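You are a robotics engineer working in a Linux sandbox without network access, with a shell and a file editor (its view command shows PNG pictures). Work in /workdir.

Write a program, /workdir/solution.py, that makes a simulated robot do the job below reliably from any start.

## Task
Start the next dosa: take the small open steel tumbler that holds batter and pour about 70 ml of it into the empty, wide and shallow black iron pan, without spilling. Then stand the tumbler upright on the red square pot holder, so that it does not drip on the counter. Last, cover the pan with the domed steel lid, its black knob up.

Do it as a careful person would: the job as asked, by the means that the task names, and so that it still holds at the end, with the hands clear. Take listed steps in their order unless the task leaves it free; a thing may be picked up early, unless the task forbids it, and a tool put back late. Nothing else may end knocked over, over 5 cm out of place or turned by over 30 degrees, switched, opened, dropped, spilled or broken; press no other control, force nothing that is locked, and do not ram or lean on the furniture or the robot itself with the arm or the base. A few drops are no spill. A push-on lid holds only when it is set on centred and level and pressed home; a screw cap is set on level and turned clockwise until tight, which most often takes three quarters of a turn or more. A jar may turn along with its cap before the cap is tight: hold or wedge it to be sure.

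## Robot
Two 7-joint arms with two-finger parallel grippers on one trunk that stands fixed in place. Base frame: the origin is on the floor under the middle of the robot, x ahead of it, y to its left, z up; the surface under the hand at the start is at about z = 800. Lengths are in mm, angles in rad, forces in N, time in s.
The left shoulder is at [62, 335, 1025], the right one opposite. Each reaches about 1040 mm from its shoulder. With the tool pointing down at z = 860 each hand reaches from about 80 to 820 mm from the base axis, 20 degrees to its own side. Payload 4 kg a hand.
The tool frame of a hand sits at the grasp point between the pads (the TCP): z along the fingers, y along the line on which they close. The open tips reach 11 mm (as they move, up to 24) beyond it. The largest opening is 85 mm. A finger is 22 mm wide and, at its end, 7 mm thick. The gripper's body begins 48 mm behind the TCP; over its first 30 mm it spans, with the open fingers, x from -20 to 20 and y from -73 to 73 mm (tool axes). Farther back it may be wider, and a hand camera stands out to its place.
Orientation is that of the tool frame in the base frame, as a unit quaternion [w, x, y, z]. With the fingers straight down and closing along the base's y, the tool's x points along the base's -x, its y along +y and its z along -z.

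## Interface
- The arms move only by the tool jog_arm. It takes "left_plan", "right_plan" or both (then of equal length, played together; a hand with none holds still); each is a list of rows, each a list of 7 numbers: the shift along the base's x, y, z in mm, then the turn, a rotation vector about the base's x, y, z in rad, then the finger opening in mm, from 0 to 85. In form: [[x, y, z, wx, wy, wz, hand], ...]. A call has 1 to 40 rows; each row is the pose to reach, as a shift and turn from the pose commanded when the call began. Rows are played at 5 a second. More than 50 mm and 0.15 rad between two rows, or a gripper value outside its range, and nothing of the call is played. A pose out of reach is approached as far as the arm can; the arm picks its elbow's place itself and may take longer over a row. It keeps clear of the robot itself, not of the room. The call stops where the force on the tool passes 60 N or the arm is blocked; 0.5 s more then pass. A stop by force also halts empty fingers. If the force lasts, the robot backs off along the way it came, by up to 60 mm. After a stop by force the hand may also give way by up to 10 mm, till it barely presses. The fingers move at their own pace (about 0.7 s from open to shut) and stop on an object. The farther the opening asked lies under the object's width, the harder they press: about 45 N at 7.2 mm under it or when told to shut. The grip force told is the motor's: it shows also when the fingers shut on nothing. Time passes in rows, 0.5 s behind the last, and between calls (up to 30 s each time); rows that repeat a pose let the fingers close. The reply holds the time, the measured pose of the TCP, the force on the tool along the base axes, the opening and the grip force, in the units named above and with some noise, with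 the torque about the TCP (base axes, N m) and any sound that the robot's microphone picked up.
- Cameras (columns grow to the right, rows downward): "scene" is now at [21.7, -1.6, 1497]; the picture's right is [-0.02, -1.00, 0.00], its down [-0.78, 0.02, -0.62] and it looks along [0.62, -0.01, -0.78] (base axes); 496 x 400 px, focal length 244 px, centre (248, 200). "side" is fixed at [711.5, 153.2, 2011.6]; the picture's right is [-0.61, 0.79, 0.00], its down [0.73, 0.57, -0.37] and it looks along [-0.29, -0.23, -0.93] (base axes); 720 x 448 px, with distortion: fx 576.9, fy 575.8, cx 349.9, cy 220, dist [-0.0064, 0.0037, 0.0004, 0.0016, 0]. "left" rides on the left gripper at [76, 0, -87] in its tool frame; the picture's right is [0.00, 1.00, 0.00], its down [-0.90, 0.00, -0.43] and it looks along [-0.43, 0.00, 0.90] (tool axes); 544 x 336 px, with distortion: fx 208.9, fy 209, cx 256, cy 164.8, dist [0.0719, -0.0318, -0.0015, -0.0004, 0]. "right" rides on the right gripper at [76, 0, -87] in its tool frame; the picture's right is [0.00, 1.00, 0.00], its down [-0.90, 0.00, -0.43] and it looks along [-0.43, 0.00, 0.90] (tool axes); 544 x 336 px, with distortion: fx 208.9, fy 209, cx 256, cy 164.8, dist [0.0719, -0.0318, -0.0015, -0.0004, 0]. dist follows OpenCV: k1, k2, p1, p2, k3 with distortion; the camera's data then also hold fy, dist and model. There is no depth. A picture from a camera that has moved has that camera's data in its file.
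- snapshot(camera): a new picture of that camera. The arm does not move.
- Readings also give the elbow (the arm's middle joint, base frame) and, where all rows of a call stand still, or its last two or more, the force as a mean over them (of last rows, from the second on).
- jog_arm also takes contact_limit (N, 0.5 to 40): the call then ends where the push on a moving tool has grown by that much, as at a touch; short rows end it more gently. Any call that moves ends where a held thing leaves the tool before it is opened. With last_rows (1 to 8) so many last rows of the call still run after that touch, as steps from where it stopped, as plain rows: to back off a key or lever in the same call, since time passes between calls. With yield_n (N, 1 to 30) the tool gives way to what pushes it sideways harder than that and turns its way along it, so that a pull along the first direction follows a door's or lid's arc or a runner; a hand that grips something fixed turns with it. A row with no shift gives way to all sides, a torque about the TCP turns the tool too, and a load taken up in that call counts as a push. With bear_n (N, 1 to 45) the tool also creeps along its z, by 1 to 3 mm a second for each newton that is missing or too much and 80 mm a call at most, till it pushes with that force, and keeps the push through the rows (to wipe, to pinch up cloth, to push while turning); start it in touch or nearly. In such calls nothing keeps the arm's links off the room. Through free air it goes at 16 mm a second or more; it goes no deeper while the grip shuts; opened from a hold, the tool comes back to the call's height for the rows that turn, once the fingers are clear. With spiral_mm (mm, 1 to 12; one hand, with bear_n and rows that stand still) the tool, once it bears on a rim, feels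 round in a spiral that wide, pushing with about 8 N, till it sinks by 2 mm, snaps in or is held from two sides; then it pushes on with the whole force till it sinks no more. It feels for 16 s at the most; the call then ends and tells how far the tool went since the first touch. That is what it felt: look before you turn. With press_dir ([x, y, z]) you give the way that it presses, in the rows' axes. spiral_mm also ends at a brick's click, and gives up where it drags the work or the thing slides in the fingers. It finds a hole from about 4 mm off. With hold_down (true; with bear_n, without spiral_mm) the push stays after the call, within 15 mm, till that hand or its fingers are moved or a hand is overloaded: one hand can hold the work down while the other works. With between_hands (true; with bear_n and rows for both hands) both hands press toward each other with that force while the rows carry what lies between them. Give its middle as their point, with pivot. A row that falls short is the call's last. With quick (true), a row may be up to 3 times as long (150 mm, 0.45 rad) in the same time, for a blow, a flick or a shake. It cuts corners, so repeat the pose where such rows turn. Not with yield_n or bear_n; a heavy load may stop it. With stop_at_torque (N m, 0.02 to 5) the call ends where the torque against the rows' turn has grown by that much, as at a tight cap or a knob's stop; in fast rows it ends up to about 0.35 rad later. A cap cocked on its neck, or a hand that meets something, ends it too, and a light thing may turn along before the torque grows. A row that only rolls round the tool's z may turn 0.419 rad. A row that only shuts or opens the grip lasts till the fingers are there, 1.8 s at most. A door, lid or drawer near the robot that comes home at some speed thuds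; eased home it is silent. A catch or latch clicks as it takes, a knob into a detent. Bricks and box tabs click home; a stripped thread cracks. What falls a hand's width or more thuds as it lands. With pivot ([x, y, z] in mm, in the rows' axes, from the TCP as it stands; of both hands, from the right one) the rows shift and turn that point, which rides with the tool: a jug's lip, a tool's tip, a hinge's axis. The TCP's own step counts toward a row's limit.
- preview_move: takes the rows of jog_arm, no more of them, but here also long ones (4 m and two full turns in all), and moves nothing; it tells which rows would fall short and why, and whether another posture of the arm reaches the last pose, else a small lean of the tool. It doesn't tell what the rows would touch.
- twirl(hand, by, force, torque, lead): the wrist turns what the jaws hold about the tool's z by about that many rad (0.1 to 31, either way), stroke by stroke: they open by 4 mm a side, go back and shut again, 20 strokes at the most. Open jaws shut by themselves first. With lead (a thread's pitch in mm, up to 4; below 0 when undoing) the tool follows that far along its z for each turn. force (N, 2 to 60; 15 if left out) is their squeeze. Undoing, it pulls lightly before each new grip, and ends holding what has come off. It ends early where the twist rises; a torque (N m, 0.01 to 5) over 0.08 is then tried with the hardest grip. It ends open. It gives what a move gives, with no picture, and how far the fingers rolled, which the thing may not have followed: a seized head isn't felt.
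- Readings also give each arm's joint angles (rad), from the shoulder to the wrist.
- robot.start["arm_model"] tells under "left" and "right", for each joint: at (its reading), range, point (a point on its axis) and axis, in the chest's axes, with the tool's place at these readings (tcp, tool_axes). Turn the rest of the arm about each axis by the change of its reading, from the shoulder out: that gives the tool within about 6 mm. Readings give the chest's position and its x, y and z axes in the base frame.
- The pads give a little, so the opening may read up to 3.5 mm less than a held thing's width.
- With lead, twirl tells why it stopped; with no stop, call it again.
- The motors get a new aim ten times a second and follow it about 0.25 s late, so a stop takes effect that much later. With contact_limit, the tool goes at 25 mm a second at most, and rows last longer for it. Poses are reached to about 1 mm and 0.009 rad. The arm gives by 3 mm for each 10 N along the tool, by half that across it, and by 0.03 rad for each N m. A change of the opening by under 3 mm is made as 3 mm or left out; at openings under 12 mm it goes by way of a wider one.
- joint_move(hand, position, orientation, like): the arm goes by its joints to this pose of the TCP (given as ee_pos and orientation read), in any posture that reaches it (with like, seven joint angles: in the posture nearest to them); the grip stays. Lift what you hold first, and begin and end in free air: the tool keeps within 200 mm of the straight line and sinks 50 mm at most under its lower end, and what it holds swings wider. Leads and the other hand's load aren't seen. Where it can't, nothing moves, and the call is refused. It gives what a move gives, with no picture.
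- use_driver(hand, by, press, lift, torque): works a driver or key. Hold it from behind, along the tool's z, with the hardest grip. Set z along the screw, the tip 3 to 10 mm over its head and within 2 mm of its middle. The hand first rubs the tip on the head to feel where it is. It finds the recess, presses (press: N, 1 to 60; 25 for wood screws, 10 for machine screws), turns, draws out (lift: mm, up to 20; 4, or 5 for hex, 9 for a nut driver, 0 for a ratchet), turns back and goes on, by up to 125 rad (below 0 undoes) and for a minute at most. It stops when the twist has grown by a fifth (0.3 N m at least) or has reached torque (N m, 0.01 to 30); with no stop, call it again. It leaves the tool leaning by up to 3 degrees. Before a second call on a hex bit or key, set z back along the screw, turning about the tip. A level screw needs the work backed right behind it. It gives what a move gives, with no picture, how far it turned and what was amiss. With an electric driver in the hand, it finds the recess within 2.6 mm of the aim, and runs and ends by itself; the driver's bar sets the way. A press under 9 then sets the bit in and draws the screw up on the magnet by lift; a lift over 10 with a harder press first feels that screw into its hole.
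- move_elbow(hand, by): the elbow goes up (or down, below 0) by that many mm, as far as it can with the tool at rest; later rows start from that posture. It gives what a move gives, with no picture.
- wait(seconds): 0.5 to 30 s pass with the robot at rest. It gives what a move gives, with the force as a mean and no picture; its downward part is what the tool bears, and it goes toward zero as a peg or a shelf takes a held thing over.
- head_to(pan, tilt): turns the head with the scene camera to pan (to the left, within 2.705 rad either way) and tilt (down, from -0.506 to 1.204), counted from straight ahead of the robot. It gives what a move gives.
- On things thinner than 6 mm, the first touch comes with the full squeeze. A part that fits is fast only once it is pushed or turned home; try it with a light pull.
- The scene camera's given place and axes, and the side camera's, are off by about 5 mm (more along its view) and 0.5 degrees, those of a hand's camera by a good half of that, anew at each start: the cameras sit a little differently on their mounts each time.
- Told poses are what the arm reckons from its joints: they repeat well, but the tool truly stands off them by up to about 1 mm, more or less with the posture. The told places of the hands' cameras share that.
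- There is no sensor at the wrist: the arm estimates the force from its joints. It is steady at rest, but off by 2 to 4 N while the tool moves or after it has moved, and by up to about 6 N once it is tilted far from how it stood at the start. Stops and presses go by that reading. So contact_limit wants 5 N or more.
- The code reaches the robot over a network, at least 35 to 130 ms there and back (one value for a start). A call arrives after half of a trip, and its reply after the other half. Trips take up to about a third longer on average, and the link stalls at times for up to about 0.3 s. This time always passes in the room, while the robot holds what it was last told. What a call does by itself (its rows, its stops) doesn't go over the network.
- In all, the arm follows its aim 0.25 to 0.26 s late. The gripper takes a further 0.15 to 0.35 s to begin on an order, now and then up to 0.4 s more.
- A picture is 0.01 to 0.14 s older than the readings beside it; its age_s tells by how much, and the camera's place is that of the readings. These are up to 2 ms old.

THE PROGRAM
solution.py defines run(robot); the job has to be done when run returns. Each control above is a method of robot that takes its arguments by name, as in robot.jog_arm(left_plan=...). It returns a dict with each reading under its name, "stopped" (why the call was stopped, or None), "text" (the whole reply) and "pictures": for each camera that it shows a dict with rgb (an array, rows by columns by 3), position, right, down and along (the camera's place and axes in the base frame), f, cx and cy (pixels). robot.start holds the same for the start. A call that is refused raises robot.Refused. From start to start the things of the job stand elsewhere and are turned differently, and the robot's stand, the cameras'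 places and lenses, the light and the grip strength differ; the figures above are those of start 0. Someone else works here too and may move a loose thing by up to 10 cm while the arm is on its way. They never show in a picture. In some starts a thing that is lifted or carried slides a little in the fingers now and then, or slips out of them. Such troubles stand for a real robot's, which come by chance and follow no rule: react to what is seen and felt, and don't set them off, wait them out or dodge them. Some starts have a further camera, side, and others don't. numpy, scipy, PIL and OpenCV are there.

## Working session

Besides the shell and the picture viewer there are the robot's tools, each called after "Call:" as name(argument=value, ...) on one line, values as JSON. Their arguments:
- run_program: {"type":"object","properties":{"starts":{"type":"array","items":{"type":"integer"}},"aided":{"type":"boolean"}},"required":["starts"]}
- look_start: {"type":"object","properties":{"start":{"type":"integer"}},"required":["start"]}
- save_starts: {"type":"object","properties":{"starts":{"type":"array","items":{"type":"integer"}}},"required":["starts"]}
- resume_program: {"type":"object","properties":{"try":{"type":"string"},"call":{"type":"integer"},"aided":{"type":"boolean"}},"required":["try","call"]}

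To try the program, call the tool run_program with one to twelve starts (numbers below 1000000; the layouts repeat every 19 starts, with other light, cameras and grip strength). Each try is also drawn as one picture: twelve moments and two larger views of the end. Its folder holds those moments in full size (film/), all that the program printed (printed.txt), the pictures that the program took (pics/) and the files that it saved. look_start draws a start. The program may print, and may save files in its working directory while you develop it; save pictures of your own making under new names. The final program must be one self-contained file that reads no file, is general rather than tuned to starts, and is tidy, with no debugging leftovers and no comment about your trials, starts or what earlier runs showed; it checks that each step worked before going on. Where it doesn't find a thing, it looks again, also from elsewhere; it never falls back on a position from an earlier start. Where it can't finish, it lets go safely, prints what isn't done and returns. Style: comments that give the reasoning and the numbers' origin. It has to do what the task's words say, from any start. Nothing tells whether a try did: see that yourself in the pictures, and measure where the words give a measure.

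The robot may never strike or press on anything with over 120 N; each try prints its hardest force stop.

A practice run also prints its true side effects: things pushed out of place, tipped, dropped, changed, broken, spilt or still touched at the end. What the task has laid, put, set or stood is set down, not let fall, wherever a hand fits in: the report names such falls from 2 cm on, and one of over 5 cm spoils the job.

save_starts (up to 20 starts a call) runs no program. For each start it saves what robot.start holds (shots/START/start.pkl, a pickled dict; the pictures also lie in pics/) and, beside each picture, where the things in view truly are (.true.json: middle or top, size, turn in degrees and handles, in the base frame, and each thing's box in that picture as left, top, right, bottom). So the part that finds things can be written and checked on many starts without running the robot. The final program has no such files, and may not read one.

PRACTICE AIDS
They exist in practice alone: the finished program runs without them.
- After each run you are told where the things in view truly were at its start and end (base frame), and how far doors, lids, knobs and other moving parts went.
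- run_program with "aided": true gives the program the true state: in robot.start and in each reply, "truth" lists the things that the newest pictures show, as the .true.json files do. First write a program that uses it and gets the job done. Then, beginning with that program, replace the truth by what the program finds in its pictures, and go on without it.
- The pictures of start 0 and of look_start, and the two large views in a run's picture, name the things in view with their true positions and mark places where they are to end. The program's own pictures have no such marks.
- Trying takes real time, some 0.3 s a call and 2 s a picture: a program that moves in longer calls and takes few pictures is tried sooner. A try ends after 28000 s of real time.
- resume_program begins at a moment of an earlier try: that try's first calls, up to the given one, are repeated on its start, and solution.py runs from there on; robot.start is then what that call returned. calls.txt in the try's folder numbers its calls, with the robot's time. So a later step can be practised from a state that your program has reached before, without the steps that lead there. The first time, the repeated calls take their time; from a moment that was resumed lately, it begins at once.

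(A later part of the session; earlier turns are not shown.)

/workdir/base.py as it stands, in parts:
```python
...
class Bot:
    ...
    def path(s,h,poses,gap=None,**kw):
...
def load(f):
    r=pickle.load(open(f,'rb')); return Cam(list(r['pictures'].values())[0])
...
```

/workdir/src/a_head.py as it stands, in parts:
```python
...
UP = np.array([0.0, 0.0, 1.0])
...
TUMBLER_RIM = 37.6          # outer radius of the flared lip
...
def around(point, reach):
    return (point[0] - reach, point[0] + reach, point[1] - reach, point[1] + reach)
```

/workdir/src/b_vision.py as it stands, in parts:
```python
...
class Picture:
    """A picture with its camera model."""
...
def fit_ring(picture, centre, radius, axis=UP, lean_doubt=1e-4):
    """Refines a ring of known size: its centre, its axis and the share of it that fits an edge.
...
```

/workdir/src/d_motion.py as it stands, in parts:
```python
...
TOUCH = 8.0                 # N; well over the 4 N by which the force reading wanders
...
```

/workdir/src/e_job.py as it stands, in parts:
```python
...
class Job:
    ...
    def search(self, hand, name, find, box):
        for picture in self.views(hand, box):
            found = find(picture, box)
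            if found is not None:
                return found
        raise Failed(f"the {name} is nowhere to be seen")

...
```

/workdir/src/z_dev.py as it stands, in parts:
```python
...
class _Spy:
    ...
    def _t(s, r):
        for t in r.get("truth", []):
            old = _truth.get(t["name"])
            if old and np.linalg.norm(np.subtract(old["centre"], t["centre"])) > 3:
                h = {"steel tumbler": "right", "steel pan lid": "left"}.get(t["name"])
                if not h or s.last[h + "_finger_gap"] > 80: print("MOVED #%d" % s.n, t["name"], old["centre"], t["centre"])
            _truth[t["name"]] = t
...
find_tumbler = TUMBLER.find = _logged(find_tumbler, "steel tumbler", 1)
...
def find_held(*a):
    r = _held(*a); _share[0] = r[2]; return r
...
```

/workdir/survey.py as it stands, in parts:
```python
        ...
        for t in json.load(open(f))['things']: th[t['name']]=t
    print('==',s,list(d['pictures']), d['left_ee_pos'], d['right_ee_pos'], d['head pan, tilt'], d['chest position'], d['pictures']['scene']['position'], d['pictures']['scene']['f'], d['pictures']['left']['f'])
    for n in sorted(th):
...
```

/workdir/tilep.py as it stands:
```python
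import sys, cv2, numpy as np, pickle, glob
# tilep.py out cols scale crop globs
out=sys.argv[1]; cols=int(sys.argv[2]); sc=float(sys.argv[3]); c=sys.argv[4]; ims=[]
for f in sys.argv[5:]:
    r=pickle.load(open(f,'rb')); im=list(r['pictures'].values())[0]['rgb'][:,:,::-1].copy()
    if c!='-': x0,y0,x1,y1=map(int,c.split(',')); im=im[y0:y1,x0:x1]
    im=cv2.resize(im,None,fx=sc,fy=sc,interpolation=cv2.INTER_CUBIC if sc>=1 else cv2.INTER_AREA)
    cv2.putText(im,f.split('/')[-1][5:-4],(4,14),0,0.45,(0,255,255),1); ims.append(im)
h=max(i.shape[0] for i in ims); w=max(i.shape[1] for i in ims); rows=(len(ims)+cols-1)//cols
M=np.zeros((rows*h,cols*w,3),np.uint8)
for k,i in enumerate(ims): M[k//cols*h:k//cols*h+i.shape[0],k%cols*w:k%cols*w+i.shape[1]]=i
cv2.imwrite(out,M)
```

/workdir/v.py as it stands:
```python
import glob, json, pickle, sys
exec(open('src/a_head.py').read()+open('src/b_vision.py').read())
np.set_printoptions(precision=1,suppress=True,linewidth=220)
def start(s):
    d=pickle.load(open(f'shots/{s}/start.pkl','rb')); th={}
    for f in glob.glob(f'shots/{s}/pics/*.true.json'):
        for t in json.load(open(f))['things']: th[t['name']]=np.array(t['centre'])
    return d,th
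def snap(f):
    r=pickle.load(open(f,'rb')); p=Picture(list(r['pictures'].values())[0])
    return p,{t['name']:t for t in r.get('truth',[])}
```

```bash
cd /workdir && sed -i 's/if old and np.linalg.norm/if t["name"] in ("steel tumbler", "steel pan lid", "iron dosa pan", "pot holder") and old and np.linalg.norm/' src/z_dev.py && for s in 3 4 5 6 7 8; do echo "== $s"; grep -E "^(MOVED #[0-9]+ (steel (tum|pan)|iron|pot h)|EVENT|Try|Stop|level|poured|tumbler on|lid on|end)" runs/008_start$s/log.txt | cut -c1-220 | awk 'NR<=22'; done
```

```text
== 3
level 49.9 vol 117.0 [1.3 0.8]
poured 0.0
level 27.6 vol 58.6 [0.9 0.8]
poured 58.4
level 25.5 vol 53.5 [-2.4 -0.8]
poured 63.5
level 20.5 vol 41.5 [0.6 0.8]
poured 75.5
Trying again, since the tumbler doesn't come to rest where it should.
MOVED #68 pot holder [456.0, 283.0, 806.0] [455.0, 280.0, 806.0]
Trying again, since the right hand was stopped on its way.
tumbler on holder [451.  280.  907.5] [455.  281.  811.5]
lid on pan [832. -80. 958.] [829. -79.   0.]
end [451.  280.  907.5] [455.  281.  811.5] [832. -80. 958.]
== 4
level 48.5 vol 113.3 [-0.2  0.8]
poured 0.0
level 25.0 vol 52.3 [0.1 0.3]
poured 61.0
level 22.3 vol 45.8 [ 0.1 -0.2]
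poured 67.5
tumbler on holder [402.  427.  907.5] [398.  423.  811.5]
lid on pan [773. -75. 950.] [779. -79.   0.]
end [402.  427.  907.5] [398.  423.  811.5] [773. -75. 950.]
== 5
level 43.1 vol 98.5 [0.6 0.7]
poured 0.0
level 19.9 vol 40.2 [1.3 0.8]
poured 58.4
level 14.8 vol 28.4 [1.2 2. ]
poured 70.2
Trying again, since the right hand was stopped on its way.
tumbler on holder [397.  469.  907.5] [397.  471.  811.5]
EVENT #113  ['left hand out of reach, approached as far as the arm can: row 4 (row 4: joint 4 at its end (1 is at the shoulder); short by 8.0 mm and 0.035 rad)']
Trying again, since the left hand was stopped on its way.
EVENT #114  ['left hand out of reach, approached as far as the arm can: row 1 (row 1: joint 4 at its end (1 is at the shoulder); short by 9.0 mm and 0.017 rad)']
Trying again, since the left hand was stopped on its way.
EVENT #115  ['left hand out of reach, approached as far as the arm can: row 1 (row 1: joint 4 at its end (1 is at the shoulder); short by 8.0 mm and 0.017 rad)']
Trying again, since the left hand was stopped on its way.
EVENT #116  ['left hand out of reach, approached as far as the arm can: row 1 (row 1: joint 4 at its end (1 is at the shoulder); short by 8.0 mm and 0.017 rad)']
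Trying again, since the left hand was stopped on its way.
EVENT #117  ['left hand out of reach, approached as far as the arm can: row 1 (row 1: joint 4 at its end (1 is at the shoulder); short by 7.0 mm and 0.017 rad)']
Stopped, since the left hand was stopped on its way. Not done: covering the pan; the last check.
EVENT #118  ['left hand out of reach, approached as far as the arm can: row 1 (row 1: joint 4 at its end (1 is at the shoulder); short by 6.0 mm and 0.017 rad)']
== 6
level 44.3 vol 101.7 [0.1 0.9]
poured 0.0
level 21.1 vol 43.0 [0.5 0.2]
poured 58.7
level 16.7 vol 32.7 [-0.2  0.2]
poured 69.0
tumbler on holder [329.  294.  907.5] [330.  289.  811.5]
lid on pan [825. -78. 954.] [829. -79.   0.]
end [329.  294.  907.5] [330.  289.  811.5] [825. -78. 954.]
== 7
level 43.0 vol 98.3 [-0.2 -0.4]
poured 0.0
level 17.5 vol 34.5 [0.1 1. ]
poured 63.8
level 14.8 vol 28.3 [0.6 0.9]
poured 70.0
tumbler on holder [426.  303.  907.5] [426.  300.  811.5]
lid on pan [ 781. -131.  958.] [ 779. -129.    0.]
end [426.  303.  907.5] [426.  300.  811.5] [ 781. -131.  958.]
== 8
level 43.6 vol 99.8 [-0.5 -0.3]
poured 0.0
level 19.5 vol 39.1 [0.7 0.5]
poured 60.8
level 15.1 vol 28.9 [1.1 0.3]
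poured 70.9
tumbler on holder [462.  372.  907.5] [463.  372.  811.5]
EVENT #77  ['left hand out of reach, approached as far as the arm can: row 13 (row 13: joint 4 at its end (1 is at the shoulder); short by 8.0 mm and 0.0 rad)']
Trying again, since the left hand was stopped on its way.
EVENT #81  ['left hand out of reach, approached as far as the arm can: row 13 (row 13: joint 4 at its end (1 is at the shoulder); short by 9.0 mm and 0.0 rad)']
Trying again, since the left hand was stopped on its way.
EVENT #85  ['left hand out of reach, approached as far as the arm can: row 13 (row 13: joint 4 at its end (1 is at the shoulder); short by 9.0 mm and 0.0 rad)']
Trying again, since the left hand was stopped on its way.
EVENT #89  ['left hand out of reach, approached as far as the arm can: row 13 (row 13: joint 4 at its end (1 is at the shoulder); short by 9.0 mm and 0.0 rad)']
Trying again, since the left hand was stopped on its way.
EVENT #93  ['left hand out of reach, approached as far as the arm can: row 13 (row 13: joint 4 at its end (1 is at the shoulder); short by 10.0 mm and 0.0 rad)']
Stopped, since the left hand was stopped on its way. Not done: covering the pan; the last check.
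```

```bash
cd /workdir && c(){ sed -E 's/try_move\/|move\///g; s/stopped in row ([0-9]+).*changed.*/TOUCH \1/; s/\[.(left|right) hand out of reach.*joint ([0-9]).*/REACH j\2/' | grep -v "^MOVED" | cut -c1-150; }; echo 8; awk '/#6[89] t|#7[0-9] /{p=1} p' runs/008_start8/log.txt | c | sed -n '1,22p'; echo 5;  awk '/#5[4-9] t/{p=1} p' runs/008_start5/log.txt | c | sed -n '1,200p' | grep -vE "find|head"| cut -c1-140 | awk 'NR<16 || NR>52' | head -75
```

```text
8
   #69 t172 l close_in/take [ 362 -356  864] q [ 1.2  0.8  0.   1.6  0.  -0.2 -0. ] ez 1306 gap 85.1  
   find steel pan lid [ 4.5  2.3 -0.9]
   #71 t174 l grip/take/cover_pan/persist [ 362 -356  864] q [ 1.2  0.8  0.   1.6  0.  -0.2 -0. ] ez 1306 gap 33.1  
   #72 true in hand [-21.6   0.7  24. ] tilt 0
   held [-47.2   7.3  38.5] [2.  7.8] share 0.56 rim z 803.0
   #73 t179 l carry/rise [ 371 -355 1066] q [ 0.9  0.6 -0.3  1.3  0.   0.4 -0. ] ez 1375 gap 33.1  
   #74 true in hand [-21.4   0.2  24.9] tilt 9
   held [-53.5  -3.3  35.2] [8.7 0.7] share 0.55 rim z 1003.1
   #75 t184 l carry/look_at [ 594   11 1099] q [ 0.5  0.3 -0.1  1.6 -0.   0.5  0. ] ez 1428 gap 33.1  
   #76 true in hand [-20.9   0.9  24.4] tilt 9
   find iron dosa pan None
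   #77 t188 l carry/cover_pan [ 814 -124 1088] q [ 0.5  1.1  0.   0.  -0.1  1.2  0. ] ez 1199 gap 33.1  REACH j4
EVENT #77  REACH j4
Trying again, since the left hand was stopped on its way.
   #78 t189 l carry/rise [ 814 -123 1086] q [ 0.5  1.1  0.   0.1 -0.1  1.2  0. ] ez 1203 gap 33.1  
   #79 t192 l carry/look_at [ 594   10 1099] q [ 0.5  0.3  0.   1.6 -0.   0.5  0. ] ez 1428 gap 33.1  
   #80 true in hand [-21.2   0.5  24.3] tilt 9
   find iron dosa pan None
   #81 t196 l carry/cover_pan [ 814 -123 1088] q [ 0.5  1.1  0.   0.  -0.1  1.2  0. ] ez 1200 gap 33.1  REACH j4
EVENT #81  REACH j4
Trying again, since the left hand was stopped on its way.
   #82 t197 l carry/rise [ 814 -123 1088] q [ 0.5  1.1  0.   0.  -0.1  1.2  0. ] ez 1199 gap 33.1  
5
   #54 true in hand [-26.1   0.8  11.3] tilt 0
   held [18.4 -1.9  0.4] [-8.9 -0.9] share 0.89 rim z 904.8
   #55 t143 r grip/set_down/stand_tumbler/persist [396 467 887] q [ 1.1  1.1 -0.2  1.4 -0.  -0.6  0.2] ez 1215 gap 85.1  
   #56 t145 r set_down/stand_tumbler [373 410 907] q [ 1.   1.  -0.2  1.6 -0.  -0.7  0.2] ez 1260 gap 85.1  
Trying again, since the right hand was stopped on its way.
   #57 t147 r rise/persist [ 373  410 1000] q [ 1.   0.8 -0.2  1.6 -0.1 -0.6  0.2] ez 1318 gap 85.1  
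   #59 t157 r park/take/stand_tumbler/persist [ 345 -618 1314] q [-0.9 -0.2 -0.   1.4 -0.   1.2  0. ] ez 1437 gap 85.1  
   #63 t168 r close_in/take/stand_tumbler/persist [ 350  356 1000] q [ 1.2  0.6  0.   1.8  0.  -0.4 -0.1] ez 1362 gap 85.1  
   #65 t171 r close_in/take [372 412 927] q [ 1.2  0.9  0.   1.6  0.1 -0.4 -0.1] ez 1297 gap 85.1  
   #67 t173 r close_in/take [372 412 898] q [ 1.2  0.9  0.   1.6  0.1 -0.5 -0.1] ez 1279 gap 85.1  
   #69 t176 r close_in/take [396 468 870] q [ 1.2  1.1  0.   1.3  0.1 -0.4 -0.1] ez 1229 gap 85.1  
   #71 t178 r grip/take/stand_tumbler/persist [396 467 870] q [ 1.2  1.1  0.   1.3  0.1 -0.4 -0.1] ez 1229 gap 63.3  
   #72 true in hand [-7.9  0.2  8.5] tilt 1
   held [33.7 -2.6 -8.5] [-0.4 -1.2] share 0.96 rim z 903.9
   #73 t182 r carry/rise [ 395  467 1066] q [ 1.1  0.8 -0.1  1.2  0.1  0.  -0.1] ez 1323 gap 63.3  
   #113 t257 l carry/set_down [ 853  -34 1050] q [ 0.4  1.2 -0.4  0.   0.3  1.3  0. ] ez 1185 gap 33.6  REACH j4
EVENT #113  REACH j4
Trying again, since the left hand was stopped on its way.
   #114 t258 l carry/rise [ 852  -32 1050] q [ 0.4  1.2 -0.4  0.   0.3  1.3 -0. ] ez 1184 gap 33.6  REACH j4
EVENT #114  REACH j4
Trying again, since the left hand was stopped on its way.
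   #115 t259 l carry/rise [ 851  -33 1052] q [ 0.4  1.2 -0.4  0.   0.3  1.3 -0. ] ez 1183 gap 33.6  REACH j4
EVENT #115  REACH j4
Trying again, since the left hand was stopped on its way.
   #116 t260 l carry/rise [ 851  -32 1054] q [ 0.4  1.2 -0.4  0.   0.3  1.3 -0. ] ez 1185 gap 33.6  REACH j4
EVENT #116  REACH j4
Trying again, since the left hand was stopped on its way.
   #117 t260 l carry/rise [ 850  -32 1055] q [ 0.4  1.2 -0.4  0.   0.3  1.3 -0. ] ez 1186 gap 33.6  REACH j4
EVENT #117  REACH j4
Stopped, since the left hand was stopped on its way. Not done: covering the pan; the last check.
   #118 t262 l carry/rise [ 850  -31 1056] q [ 0.4  1.2 -0.4  0.   0.3  1.3 -0. ] ez 1188 gap 33.6  REACH j4
EVENT #118  REACH j4
```

```bash
cd /workdir && cat kin.py | head -60; python3 -c "
import pickle
d=pickle.load(open('shots/0/start.pkl','rb'))
m=d['arm_model']['left']
print(m if not isinstance(m,dict) else {k:v for k,v in m.items()})" | cut -c1-1500
```

```text
import numpy as np, pickle
from base import *
class Arm:
    def __init__(s,start,h):
        m=start['arm_model'][h]; s.at=np.array(m['at']); s.rng=np.array(m['range']); s.pt=np.array(m['point']); s.ax=np.array(m['axis']); s.ax/=np.linalg.norm(s.ax,axis=1)[:,None]
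        s.tcp=np.array(m['tcp']); s.R0=np.array(m['tool_axes']).T; s.c=np.array(start['chest position'])
    def fk(s,q):
        R=np.eye(3); t=np.zeros(3); P=[];A=[]
        for i in range(7):
            P.append(R@s.pt[i]+t+s.c); A.append(R@s.ax[i])
            Ri=rv(s.ax[i]*(q[i]-s.at[i])); t=t+R@(s.pt[i]-Ri@s.pt[i]); R=R@Ri
        return R@s.tcp+t+s.c,R@s.R0,np.array(P),np.array(A)
    def ik(s,p,R,q,it=100,up=True):
        q=np.array(q,float)
        for _ in range(it):
            pp,RR,P,A=s.fk(q)
            e=np.r_[(p-pp)/300,Rot.from_matrix(R@RR.T).as_rotvec()]
            J=np.vstack([np.cross(A,pp-P).T/300,A.T])
            Ji=J.T@np.linalg.inv(J@J.T+1e-3*np.eye(6))
            g=np.zeros(7)
            if up: g[:3]=np.cross(A[:3],P[3]-P[:3])[:,2]/400*0.3
            mid=s.rng.mean(1); half=np.diff(s.rng).ravel()/2; u=(q-mid)/half
            g-=np.sign(u)*np.clip(np.abs(u)-0.85,0,1)*3
            d=Ji@e+(np.eye(7)-np.linalg.pinv(J)@J)@g*(_<it-10)
            d*=min(1,0.3/max(1e-9,np.abs(d).max()))
            q=np.clip(q+d,s.rng[:,0],s.rng[:,1])
        pp,RR,P,A=s.fk(q)
        return q,np.linalg.norm(p-pp),np.linalg.norm(Rot.from_matrix(R@RR.T).as_rotvec()),P
if __name__=='__main__':
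    np.set_printoptions(precision=2,suppress=True,linewidth=200)
    st=pickle.load(open('shots/0/start.pkl','rb'))
    L=Arm(st,'left'); Rr=Arm(st,'right')
    print(L.fk([0.546, 0.52, -0.293, 1.337, 0.15, 1.309, 2.302])[:2])
    for name,A,pts in (('left',L,[(237,169,875),(255,182,875),(236,47,875),(323,-60,875),(486,77,875),(294,296,890),(396,472,890),(463,373,890),(352,203,890)]),('right',Rr,[(299,-358,855),(322,-83,855),(400,-253,855),(779,-129,1000),(829,-29,1000)])):
      for p in pts:
        for pitch in (40,):
          out=[]
          for hd in range(-150,151,30):
            q0=np.array([0.4,0.3,-0.2,1.5,0,1.2,-0.5]) if name=='left' else np.array([0.5,0.3,0,1.5,0,1.2,-0.5])
            q,e,ea,P=A.ik(np.array(p,float),tool_R(np.radians(hd),np.radians(pitch)),q0,60)
            m=np.min(np.minimum(q-A.rng[:,0],A.rng[:,1]-q))
            out.append('%d:%s'%(hd,'%.2f'%m if e<2 and ea<.02 else ' -- '))
          print(name,p,pitch,' '.join(out))
{'at': [0.42342, 0.17034, -0.26651, 1.15523, 0.04608, 1.8216, 2.4672], 'range': [[-3.05433, 3.05433], [-2.19911, 2.19911], [-3.05433, 3.05433], [0.03491, 2.53073], [-3.05433, 3.05433], [-2.04204, 2.04204], [-3.05433, 3.05433]], 'point': [[60.0, 330.0, -128.4], [62.2, 334.9, 0.0], [97.3, 326.1, 207.3], [125.8, 306.5, 415.0], [279.4, 175.4, 467.0], [359.4, 111.2, 493.3], [359.3, 111.0, 325.8]], 'axis': [[0.0, 0.0, -1.0], [0.4109, 0.9117, 0.0], [0.1545, -0.0696, 0.9855], [0.633, 0.7729, -0.0446], [0.7564, -0.6052, 0.2483], [0.6247, 0.7808, 0.0], [0.0001, -0.0001, -1.0]], 'slides': [False, False, False, False, False, False, False], 'tcp': [359.3, 111.0, 183.8], 'tool_axes': [[-1.0, 0.0005, -0.0001], [0.0005, 1.0, -0.0001], [0.0001, -0.0001, -1.0]]}
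```

```bash
cd /workdir && cat > lg.sh <<'E'
#!/bin/bash
# lg.sh run from to
awk -v a=$2 -v b=$3 '{ if (match($0,/#[0-9]+/)) n=substr($0,RSTART+1,RLENGTH-1)+0; if (n>=a && n<=b) print }' runs/$1/log.txt | sed -E 's/try_move\/|move\///g; s/\/persist//; s/stopped in row ([0-9]+).*changed.*/TOUCH \1/; s/\[.(left|right) hand out of reach.*joint ([0-9]).*/REACH j\2/; s/^ +//' | grep -vE "^MOVED #[0-9]+ (drip|lid|low|burner|tall|square)" | if [ -z "$4" ]; then sed -E 's/q \[[^]]*\] ez [0-9]+//'; else cat; fi | cut -c1-170
E
chmod +x lg.sh; ./lg.sh 008_start5 14 56 | grep -v "^find"
```

```text
#15 t43 r grip/take/pour [453 157 870]  gap 65.9  
#16 true in hand [-18.   -0.3  12.7] tilt 0
held [23.8 -2.3 -4.9] [ 0.2 -0.3] share 0.96 rim z 893.3
#17 t47 r carry/rise [ 453  157 1077]  gap 67.3  
#18 true in hand [-27.1  -0.9  11.9] tilt 8
held [17.  -2.4 -0.5] [-7.8  0.5] share 0.92 rim z 1092.1
#20 true in hand [-27.1  -0.7  11.7] tilt 8
#21 t53 r carry/look_at [ 558 -142 1114]  gap 67.3  
#22 true in hand [-27.3  -0.7  11.6] tilt 0
#23 t57 r pour [ 819  -78 1083]  gap 67.3  
#24 t58 r pour [ 819  -78 1059]  gap 67.3  
#26 true in hand [-27.4  -0.1  11.4] tilt 0
held [16.7 -2.4 -0. ] [-7.9  0.2] share 0.94 rim z 1075.5
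level 43.1 vol 98.5 [0.6 0.7]
poured 0.0
tilt [53.4 74.1]
#27 t66 r tip/pour/run [ 819  -74 1054]  gap 67.3  
#28 true in hand [-27.1  -0.3  11.3] tilt 53
held [16.  -1.6  0.1] [-7.4  0.1] share 0.87 rim z 1059.7
#29 t75 r tip/pour/run [ 821  -62 1046]  gap 67.3  
#31 true in hand [-28.1  -0.2  11.4] tilt 74
#32 t88 r tip/pour/run [ 818  -78 1060]  gap 67.3  
#34 true in hand [-27.3  -1.   11.5] tilt 1
held [17.  -2.8  0. ] [-8.   0.4] share 0.87 rim z 1076.6
level 19.9 vol 40.2 [1.3 0.8]
poured 58.4
tilt [67.6 77.5]
#35 t97 r tip/pour/run [ 821  -67 1043]  gap 67.3  
#36 true in hand [-27.5  -0.7  11.1] tilt 67
held [16.1 -1.1 -0.5] [-7.6  1. ] share 0.87 rim z 1046.1
#37 t102 r tip/pour/run [ 822  -60 1046]  gap 67.3  
#39 true in hand [-27.6  -0.1  11.4] tilt 78
#40 t115 r tip/pour/run [ 818  -76 1061]  gap 66.3  
#42 true in hand [-26.3   0.2  10.9] tilt 2
held [18.  -2.4  0.4] [-8.6 -0.3] share 0.87 rim z 1077.3
level 14.8 vol 28.4 [1.2 2. ]
poured 70.2
#43 t120 r carry/rise [ 819  -76 1084]  gap 66.3  
#44 t121 r carry/rise [ 819  -76 1084]  gap 66.3  
#46 true in hand [-26.2   0.   11.2] tilt 1
#47 t130 r carry/stand_tumbler [ 396  466 1083]  gap 65.5  
#49 true in hand [-26.2  -0.3  10.9] tilt 0
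#50 t134 r carry/set_down [396 466 934]  gap 65.5  
#51 true in hand [-26.1   0.3  12. ] tilt 0
held [18.2 -2.3  0.6] [-8.6 -0.8] share 0.93 rim z 951.7
#52 t136 r carry/set_down [396 466 904]  gap 65.5  
#53 t140 r lower/set_down/stand_tumbler [396 467 887]  gap 65.5  
#54 true in hand [-26.1   0.8  11.3] tilt 0
held [18.4 -1.9  0.4] [-8.9 -0.9] share 0.89 rim z 904.8
#55 t143 r grip/set_down/stand_tumbler [396 467 887]  gap 85.1  
#56 t145 r set_down/stand_tumbler [373 410 907]  gap 85.1  
Trying again, since the right hand was stopped on its way.
```

```bash
cd /workdir && cat > t10.py <<'E'
from v import *
for d in sorted(glob.glob('runs/008_*')):
  print(d)
  for f in sorted(glob.glob(d+'/*check_load-set_down*')):
    r=pickle.load(open(f,'rb')); l=r['last']; h='right' if '_right_' in f else 'left'
    th={t['name']:t for t in r['truth']}; t=th.get('steel tumbler' if h=='right' else 'steel pan lid')
    print('  ',f.split('/')[-1][5:10],np.array(l[h+'_ee_pos']),'F',l[h+'_contact_force'],'grip',l[h+'_grip_force'],'foot',t and t['foot_top_z'][0],'tilt',t and t['tilt'],(l['stopped'] or '')[:17])
E
python3 t10.py; ./lg.sh 008_start3 56 72 | grep -v "^find"; python3 -c "
import pickle,glob
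r=pickle.load(open(sorted(glob.glob('runs/008_start4/*right_check_load-set_down*'))[1],'rb')); print(r['last']['stopped'])"
```

```text
runs/008_start3
runs/008_start4
runs/008_start5
runs/008_start6
runs/008_start7
runs/008_start8
#56 t155 r carry/stand_tumbler [ 448  276 1072]  gap 63.7  
#58 true in hand [-10.8  -0.3  11.2] tilt 0
#59 t159 r carry/set_down [448 275 922]  gap 63.7  
#60 true in hand [-10.6  -0.1  12.1] tilt 0
held [29.9  2.6 -0.9] [-5.6  0.5] share 0.99 rim z 950.6
#61 t161 r carry/set_down [448 276 893]  gap 63.7  
#62 t165 r lower/set_down/stand_tumbler [448 276 873]  gap 63.7  
#63 true in hand [-10.7   0.5  11.4] tilt 0
held [30.2  3.  -0.9] [-5.7  0.6] share 1.00 rim z 901.7
#64 t166 r lower/set_down/stand_tumbler [448 277 872]  gap 63.4  
#65 true in hand [-10.8   0.6  11.5] tilt 1
held [30.6  2.6 -1. ] [-5.7  0.1] share 0.98 rim z 901.3
#66 t168 r lower/set_down/stand_tumbler [449 278 872]  gap 63.4  
#67 true in hand [-10.6   0.4  11. ] tilt 1
held [30.9  2.4 -0.9] [-6.3 -0.4] share 0.98 rim z 901.2
Trying again, since the tumbler doesn't come to rest where it should.
MOVED #68 pot holder [456.0, 283.0, 806.0] [455.0, 280.0, 806.0]
#68 t172 r carry/rise [ 448  276 1056]  gap 63.4  
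Trying again, since the right hand was stopped on its way.
#69 t173 r carry/rise [ 448  276 1071]  gap 63.4  
#71 true in hand [-10.    0.2  11.6] tilt 1
#72 t175 r carry/stand_tumbler [ 448  274 1072]  gap 63.4  Traceback (most recent call last):
  File "<string>", line 3, in <module>
    r=pickle.load(open(sorted(glob.glob('runs/008_start4/*right_check_load-set_down*'))[1],'rb')); print(r['last']['stopped'])
                       ~~~~~~~~~~~~~~~~~~~~~~~~~~~~~~~~~~~~~~~~~~~~~~~~~~~~~~~~~~~~~~~~^^^
IndexError: list index out of range
```

```bash
cd /workdir && ls runs/008_start4 | head -20; ls runs/008_start4 | wc -l; ls runs/008_start4/pics | wc -l; ls runs/008_start4/pics | head -8; cat runs/008_start4/printed.txt | head -5; du -sh runs/008_start4 runs/007_start2
```

```text
calls.txt
film
film.png
log.txt
pics
printed.txt
snap_006_scene_take-pour.pkl
snap_009_right_close_in-take.pkl
snap_011_right_close_in-take.pkl
snap_013_right_close_in-take.pkl
snap_015_right_close_in-take.pkl
snap_017_right_check_load-check_load.pkl
snap_019_right_check_load-check_load.pkl
snap_021_scene_locate_pan-pour.pkl
snap_023_right_locate_pan-pour.pkl
snap_027_right_check_load-check_load.pkl
snap_029_right_check_load-check_load.pkl
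snap_032_right_pour-persist.pkl
snap_035_right_check_load-check_load.pkl
snap_037_right_check_load-check_load.pkl
39
72
000_left.json
000_left.png
000_right.json
000_right.png
000_scene.json
000_scene.png
000_side.json
000_side.png
ay [852.0, 157.0, 905.0] [778.0, -73.0, 905.0]
MOVED #86 drip tray [778.0, -73.0, 905.0] [852.0, 157.0, 905.0]
MOVED #87 drip tray [852.0, 157.0, 905.0] [778.0, -73.0, 905.0]
MOVED #87 drip tray [778.0, -73.0, 905.0] [852.0, 157.0, 905.0]
MOVED #88 low pan support [778.0, -73.0, 925.0] [778.0, 387.0, 925.0]
32M	runs/008_start4
38M	runs/007_start2
```

```bash
cd /workdir && cat > t10.py <<'E'
from v import *
for d in sorted(glob.glob(sys.argv[1])):
  print(d)
  for f in sorted(glob.glob(d+'/*check_load*')):
    r=pickle.load(open(f,'rb')); l=r['last']; h='right' if '_right_' in f else 'left'
    th={t['name']:t for t in r['truth']}; t=th.get('steel tumbler' if h=='right' else 'steel pan lid')
    z=l[h+'_ee_pos'][2]
    if (h=='right' and z<900 and int(f.split('snap_')[1][:3])>30) or (h=='left' and 1000<z<1045): print('  ',f.split('/')[-1][5:10],np.array(l[h+'_ee_pos']),'F',l[h+'_contact_force'],'grip',l[h+'_grip_force'],'foot',t and t['foot_top_z'][0],'tilt',t and t['tilt'],(l['stopped'] or '')[:200 if 'start4' in d else 17])
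E
python3 t10.py 'runs/008_*'
```

```text
runs/008_start3
   063_r [448.5 276.2 872.8] F [1.3, 2.0, 6.4] grip 40.9 foot 810.0 tilt 0 
   065_r [448.3 277.2 871.9] F [-0.9, 0.3, 13.2] grip 40.5 foot 809.0 tilt 1 
   067_r [448.7 278.3 871.5] F [-1.1, 0.1, 16.9] grip 40.3 foot 809.0 tilt 1 
   079_r [447.7 274.4 872.1] F [1.9, 2.0, 2.6] grip 39.6 foot 810.0 tilt 0 stopped in row 17
   107_l [ 827.6  -77.1 1026.6] F [-2.6, 2.5, 0.9] grip 45.2 foot 961.0 tilt 1 stopped in row 16
runs/008_start4
   055_r [400.4 423.8 880.7] F [-1.1, 4.6, 4.4] grip 31.0 foot 810.0 tilt 1 stopped in row 14 (right hand): the force on the tool changed by as much as was asked; the commanded pose now lies on the row's line, as far along as the tool got
   083_l [ 768.9  -73.6 1027.6] F [2.5, 0.0, -0.4] grip 31.5 foot 957.0 tilt 2 stopped in row 12 (left hand): the force on the tool changed by as much as was asked; the commanded pose now lies on the row's line, as far along as the tool got
runs/008_start5
   054_r [396.1 466.9 887.2] F [-3.4, -1.0, 5.4] grip 24.8 foot 811.0 tilt 0 
   072_r [396.2 467.1 869.8] F [-1.3, -1.0, -2.1] grip 25.3 foot 809.0 tilt 1 
   084_r [395.6 464.1 852.6] F [-1.8, 0.9, 1.2] grip 24.4 foot 809.0 tilt 2 
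   086_r [395.9 464.2 852.3] F [-2.5, 0.1, 0.6] grip 24.5 foot 809.0 tilt 2 stopped in row 6 
runs/008_start6
   055_r [327.9 291.2 879.9] F [-3.0, -0.6, -6.1] grip 33.5 foot 810.0 tilt 1 stopped in row 16
   083_l [ 823.1  -75.9 1024.6] F [0.1, -0.9, -0.5] grip 35.7 foot 954.0 tilt 2 stopped in row 16
runs/008_start7
   055_r [422.9 300.8 878.5] F [5.6, 0.5, 0.8] grip 28.2 foot 810.0 tilt 1 stopped in row 15
   083_l [ 777.4 -128.6 1025.4] F [-1.9, -2.0, 0.6] grip 31.2 foot 957.0 tilt 2 stopped in row 14
runs/008_start8
   054_r [460.1 369.7 880.2] F [3.3, 2.5, 2.4] grip 23.2 foot 810.0 tilt 1 stopped in row 13
```

```bash
cd /workdir && for s in 3 4 5 6 7 8; do echo "== $s"; grep -E "true in hand" runs/008_start$s/log.txt | python3 -c "
import sys,re,numpy as np
old=None
for l in sys.stdin:
    v=np.array([float(x) for x in re.search(r'\[(.*)\]',l).group(1).split()])
    if old is None or np.linalg.norm(v-old)>2.0: print('  ',l.strip()); old=v
"; done; ./lg.sh 008_start3 8 36 | grep -vE "true in"
```

```text
== 3
   #17 true in hand [-18.5   0.3  13.4] tilt 0
   #19 true in hand [-26.8   1.2  10.4] tilt 7
   #29 true in hand [-24.5  -0.8  10.4] tilt 47
   #37 true in hand [-19.4  -0.   11.4] tilt 62
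   #45 true in hand [-17.   -0.5  11.2] tilt 64
   #48 true in hand [-11.5   0.   10.9] tilt 74
   #97 true in hand [-21.9   0.6  24.2] tilt 0
== 4
   #17 true in hand [-18.6   0.5  13.3] tilt 0
   #73 true in hand [-22.4  -0.8  23.4] tilt 0
== 5
   #16 true in hand [-18.   -0.3  12.7] tilt 0
   #18 true in hand [-27.1  -0.9  11.9] tilt 8
   #54 true in hand [-26.1   0.8  11.3] tilt 0
   #72 true in hand [-7.9  0.2  8.5] tilt 1
   #81 true in hand [ 1.9 -0.1  6.5] tilt 4
   #84 true in hand [ 8.6 -0.4  4.6] tilt 2
   #105 true in hand [-22.4   0.5  23.7] tilt 0
   #107 true in hand [-26.9   0.6  25.8] tilt 12
== 6
   #17 true in hand [-18.4   0.1  12.6] tilt 0
   #73 true in hand [-21.6  -0.2  23.8] tilt 0
== 7
   #17 true in hand [-18.1  -0.   12.6] tilt 0
   #32 true in hand [-16.4   1.3  12.1] tilt 75
   #73 true in hand [-22.4   0.3  23.8] tilt 0
== 8
   #16 true in hand [-18.    0.1  12.6] tilt 0
   #72 true in hand [-21.6   0.7  24. ] tilt 0
   #100 true in hand [-18.4   0.2  27.4] tilt 0
#8 t36 r close_in/take/pour [452 -42 999]  gap 85.3  
find steel tumbler [ 1.4 -0.1 -3.3]
#10 t40 r close_in/take [469  15 927]  gap 85.3  
find steel tumbler [ 1.8  0.5 -4.2]
#12 t41 r close_in/take [469  16 898]  gap 85.3  
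find steel tumbler [ 2.1  0.6 -4.3]
#14 t44 r close_in/take [485  73 870]  gap 85.3  
find steel tumbler [ 1.8  0.1 -4.1]
#16 t46 r grip/take/pour [484  73 870]  gap 64.8  
held [23.6  0.8 -6.1] [-3.4 -1.3] share 0.73 rim z 894.3
#18 t51 r carry/rise [ 485   74 1076]  gap 65.5  
held [15.   2.4  1.3] [-10.3  -0.4] share 0.89 rim z 1089.2
find iron dosa pan None
#22 t56 r carry/look_at [ 549 -173 1116]  gap 65.5  
find iron dosa pan [ 4.6  1.2 -8.1]
#24 t60 r pour [ 814 -122 1086]  gap 65.5  
#25 t61 r pour [ 814 -123 1061]  gap 65.5  
held [14.9  2.   1.8] [-10.2  -0.4] share 0.97 rim z 1075.3
level 49.9 vol 117.0 [1.3 0.8]
poured 0.0
tilt [48.9 69.1]
#28 t69 r tip/pour/run [ 815 -121 1055]  gap 65.2  
held [17.4  3.2  1. ] [-9.  1.] share 0.86 rim z 1066.4
#30 t78 r tip/pour/run [ 815 -114 1039]  gap 65.2  
#33 t90 r tip/pour/run [ 814 -123 1059]  gap 65.2  
held [18.3  2.4  1.1] [-9.3  0.9] share 0.92 rim z 1076.5
level 27.6 vol 58.6 [0.9 0.8]
poured 58.4
tilt [62.7 72.2]
#36 t98 r tip/pour/run [ 815 -118 1041]  gap 64.4  
```

```bash
cd /workdir && cat > t11.py <<'E'
from v import *
d=sys.argv[1]
for f in sorted(glob.glob(d+'/snap*_right_*')):
    n=int(f.split('snap_')[1][:3])
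    if not int(sys.argv[2])<=n<=int(sys.argv[3]): continue
    r=pickle.load(open(f,'rb')); l=r['last']; h='right'
    w,x,y,z=l[h+'_orientation']; R=Rotation.from_quat([x,y,z,w]).as_matrix(); P=np.array(l[h+'_ee_pos'])
    th={t['name']:t for t in r['truth']}; t=th.get('steel tumbler')
    print(n,'t',l['time_s'],P,'F',l[h+'_contact_force'],'grip',l[h+'_grip_force'],'gap',l[h+'_finger_gap'],t['centre'],t['foot_top_z'],'tilt',t['tilt'],R.T@(np.array(t['centre'])-P),th.get('iron dosa pan',{}).get('centre'))
E
python3 t11.py runs/008_start3 17 58; R=runs/008_start3; python3 tilep.py viz/a.png 3 1 - $(ls $R/snap*right* | awk -F'snap_' '{n=substr($2,1,3)+0; if(n>=17&&n<=52) print}' | head -12)
```

```text
17 t 46.3 [484.5  72.8 870.4] F [0.0, 0.5, 3.2] grip 44.4 gap 64.8 [486.0, 77.0, 848.0] [800.0, 896.0] tilt 0 [-18.5   0.3  13.4] [829.0, -79.0, 954.0]
19 t 50.6 [ 484.6   74.4 1075.8] F [1.9, 1.6, -3.7] grip 43.2 gap 65.5 [485.0, 74.0, 1047.0] [995.0, 1099.0] tilt 7 [-26.8   1.2  10.4] [829.0, -79.0, 954.0]
23 t 55.7 [ 548.6 -173.4 1116.5] F [2.1, 3.2, -1.6] grip 42.5 gap 65.5 [551.0, -172.0, 1087.0] [1039.0, 1136.0] tilt 0 [-27.8   1.2  10.2] [829.0, -79.0, 954.0]
27 t 64.4 [ 814.3 -123.  1061.3] F [3.2, 4.0, -0.5] grip 43.3 gap 65.5 [817.0, -122.0, 1032.0] [984.0, 1081.0] tilt 0 [-27.6   0.1  10.3] [829.0, -79.0, 954.0]
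29 t 68.6 [ 814.7 -120.8 1055.4] F [1.4, 0.7, 0.5] grip 40.2 gap 65.2 [814.0, -139.0, 1036.0] [970.0, 1103.0] tilt 47 [-24.5  -0.8  10.4] [829.0, -79.0, 954.0]
32 t 84.1 [ 814.8 -113.7 1039. ] F [2.3, 2.5, -0.7] grip 39.3 gap 65.2 [813.0, -138.0, 1028.0] [968.0, 1089.0] tilt 69 [-24.5  -0.3  10.8] [829.0, -79.0, 954.0]
35 t 93.1 [ 813.7 -122.5 1059.2] F [1.6, 3.6, -2.1] grip 40.1 gap 65.2 [817.0, -122.0, 1033.0] [985.0, 1082.0] tilt 1 [-24.3   0.1  10.4] [829.0, -79.0, 954.0]
37 t 98.2 [ 814.6 -118.2 1041.2] F [2.0, 2.7, -0.8] grip 37.0 gap 64.4 [816.0, -137.0, 1029.0] [966.0, 1092.0] tilt 62 [-19.4  -0.   11.4] [829.0, -79.0, 954.0]
40 t 109.9 [ 815.5 -116.1 1039.8] F [1.0, 1.3, -0.4] grip 37.2 gap 64.4 [817.0, -136.0, 1030.0] [971.0, 1090.0] tilt 70 [-19.1  -0.5  11.4] [829.0, -79.0, 954.0]
43 t 118.9 [ 813.8 -121.8 1055.3] F [2.2, 2.3, -0.5] grip 36.9 gap 64.4 [820.0, -120.0, 1034.0] [984.0, 1085.0] tilt 3 [-19.1  -0.1  11.5] [829.0, -79.0, 954.0]
45 t 124.3 [ 812.6 -121.1 1038.3] F [0.5, 1.0, -0.5] grip 43.7 gap 64.1 [814.0, -138.0, 1027.0] [964.0, 1090.0] tilt 64 [-17.   -0.5  11.2] [829.0, -79.0, 954.0]
48 t 136.0 [ 812.7 -118.1 1040.9] F [0.6, 1.8, 0.1] grip 40.7 gap 63.7 [816.0, -132.0, 1034.0] [976.0, 1091.0] tilt 74 [-11.5   0.   10.9] [829.0, -79.0, 954.0]
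51 t 145.2 [ 811.5 -122.1 1052.4] F [1.3, 2.2, -0.1] grip 39.9 gap 63.7 [819.0, -120.0, 1039.0] [990.0, 1087.0] tilt 1 [-10.2   0.2  11.7] [829.0, -79.0, 954.0]
```

View /workdir/viz/a.png

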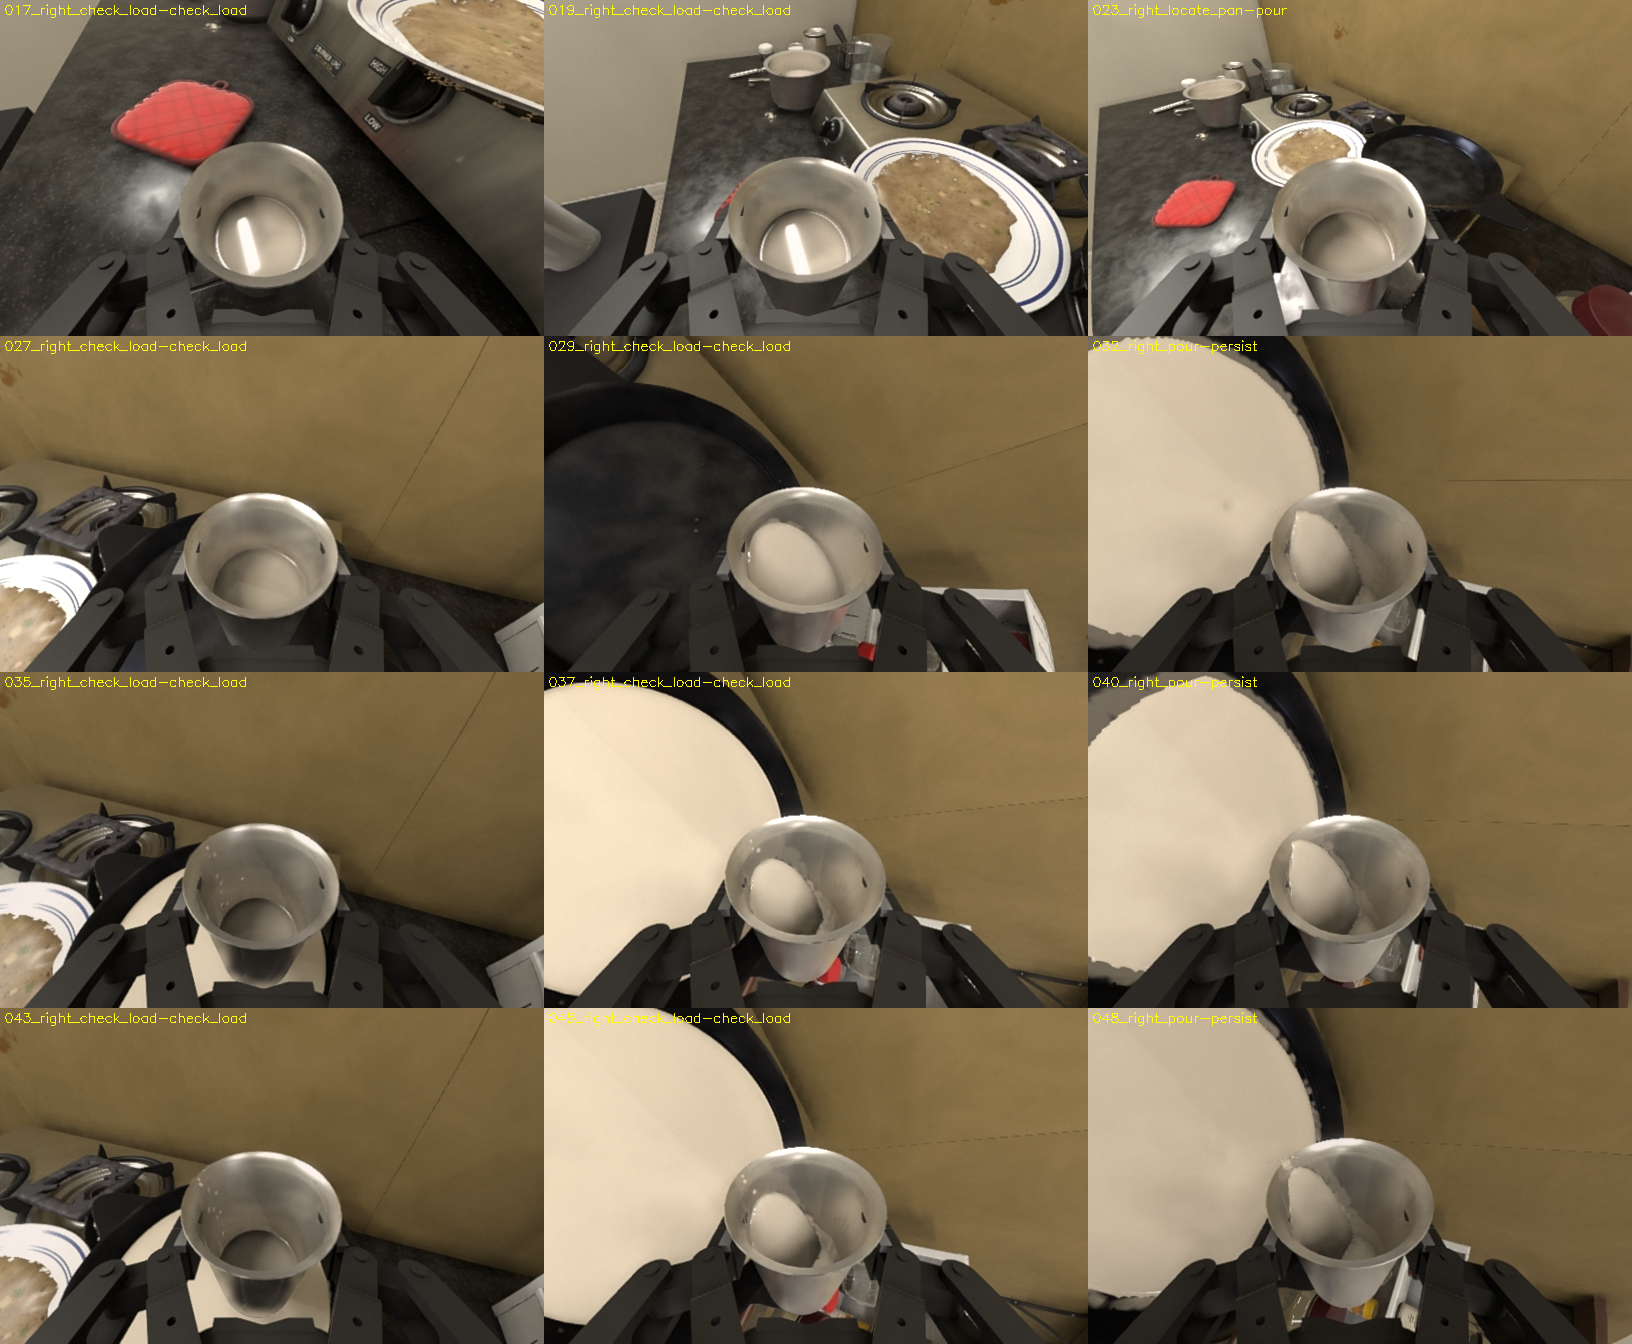

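```bash
cd /workdir && cat > ds.py <<'E'
# dataset of held-tumbler pictures with in-hand fits and pour phase
from v import *
import os
def build(d):
    out=[]; phase=0; rim=None; lasttilt=0
    for f in sorted(glob.glob(d+'/snap*_right_*')):
        r=pickle.load(open(f,'rb')); l=r['last']; p=Picture(r['pictures']['right'])
        w,x,y,z=l['right_orientation']; R=Rotation.from_quat([x,y,z,w]).as_matrix(); P=np.array(l['right_ee_pos'])
        if l['right_finger_gap']>80:
            if rim is not None: break
            if P[2]<880:
                c=find_tumbler(p,around(P,60)); rim0=R.T@(c-P); ax0=R.T@UP
                c,a,sh=fit_ring(p,c,TUMBLER_RIM,UP,0.03); out.append(dict(f=f,p=p,rim=c,axis=a,share=sh,phase=0,tilt=0,stand=True))
            continue
        if rim is None: rim,ax=rim0,ax0
        c,a,sh=find_held(p,P+R@rim,R@ax,TUMBLER_RIM,P,R[:,1]); rim,ax=R.T@(c-P),R.T@a
        tilt=np.degrees(np.arccos(a[2]))
        if tilt<25 and lasttilt>25: phase+=1
        lasttilt=tilt
        out.append(dict(f=f,p=p,rim=c,axis=a,share=sh,phase=phase,tilt=tilt,stand=False))
    return out
def load(pat):
    res={}
    for d in sorted(glob.glob(pat)):
        c='/tmp/ds_'+os.path.basename(d)+'.pkl'
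        if not os.path.exists(c): pickle.dump([dict(e,p=None) for e in build(d)],open(c,'wb'))
        es=pickle.load(open(c,'rb'))
        for e in es: e['p']=snap(e['f'])[0]; e['n']=int(e['f'].split('snap_')[1][:3])
        res[os.path.basename(d)]=es
    return res
def crop(e,sc=2.5,box=(205,185,315,295)):
    x0,y0,x1,y1=box
    im=e['p'].rgb[y0:y1,x0:x1,::-1].astype(np.uint8)
    return cv2.resize(im,None,fx=sc,fy=sc,interpolation=cv2.INTER_CUBIC)
def sheet(rows,out):
    h,w=rows[0][0].shape[:2]; M=np.zeros((h*len(rows),w*max(map(len,rows)),3),np.uint8)
    for i,r in enumerate(rows):
        for j,im in enumerate(r): M[i*h:i*h+h,j*w:j*w+w]=im
    cv2.imwrite(out,M)
if __name__=='__main__':
    rows=[]
    for k,es in load('runs/008_*').items():
        up=[e for e in es if e['tilt']<25]
        p0=[e for e in up if e['phase']==0]; p1=[e for e in up if e['phase']==1]; p2=[e for e in up if e['phase']==2]
        sel=[p0[0],p0[-1],p1[0],p2[0],up[-1]]+[[e for e in es if e['tilt']>25 and e['phase']==0][0]]
        r=[]
        for e in sel:
            im=crop(e); cv2.putText(im,'%s #%d ph%d'%(k[-6:],e['n'],e['phase']),(3,12),0,0.4,(0,255,255),1); r.append(im)
        rows.append(r)
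    sheet(rows,'viz/a.png')
E
python3 ds.py
```

```text
Traceback (most recent call last):
  File "/workdir/ds.py", line 42, in <module>
    for k,es in load('runs/008_*').items():
                ~~~~^^^^^^^^^^^^^^
  File "/workdir/ds.py", line 26, in load
    if not os.path.exists(c): pickle.dump([dict(e,p=None) for e in build(d)],open(c,'wb'))
                                                                   ~~~~~^^^
  File "/workdir/ds.py", line 12, in build
    c=find_tumbler(p,around(P,60)); rim0=R.T@(c-P); ax0=R.T@UP
                                              ~^~
TypeError: unsupported operand type(s) for -: 'NoneType' and 'float'
```

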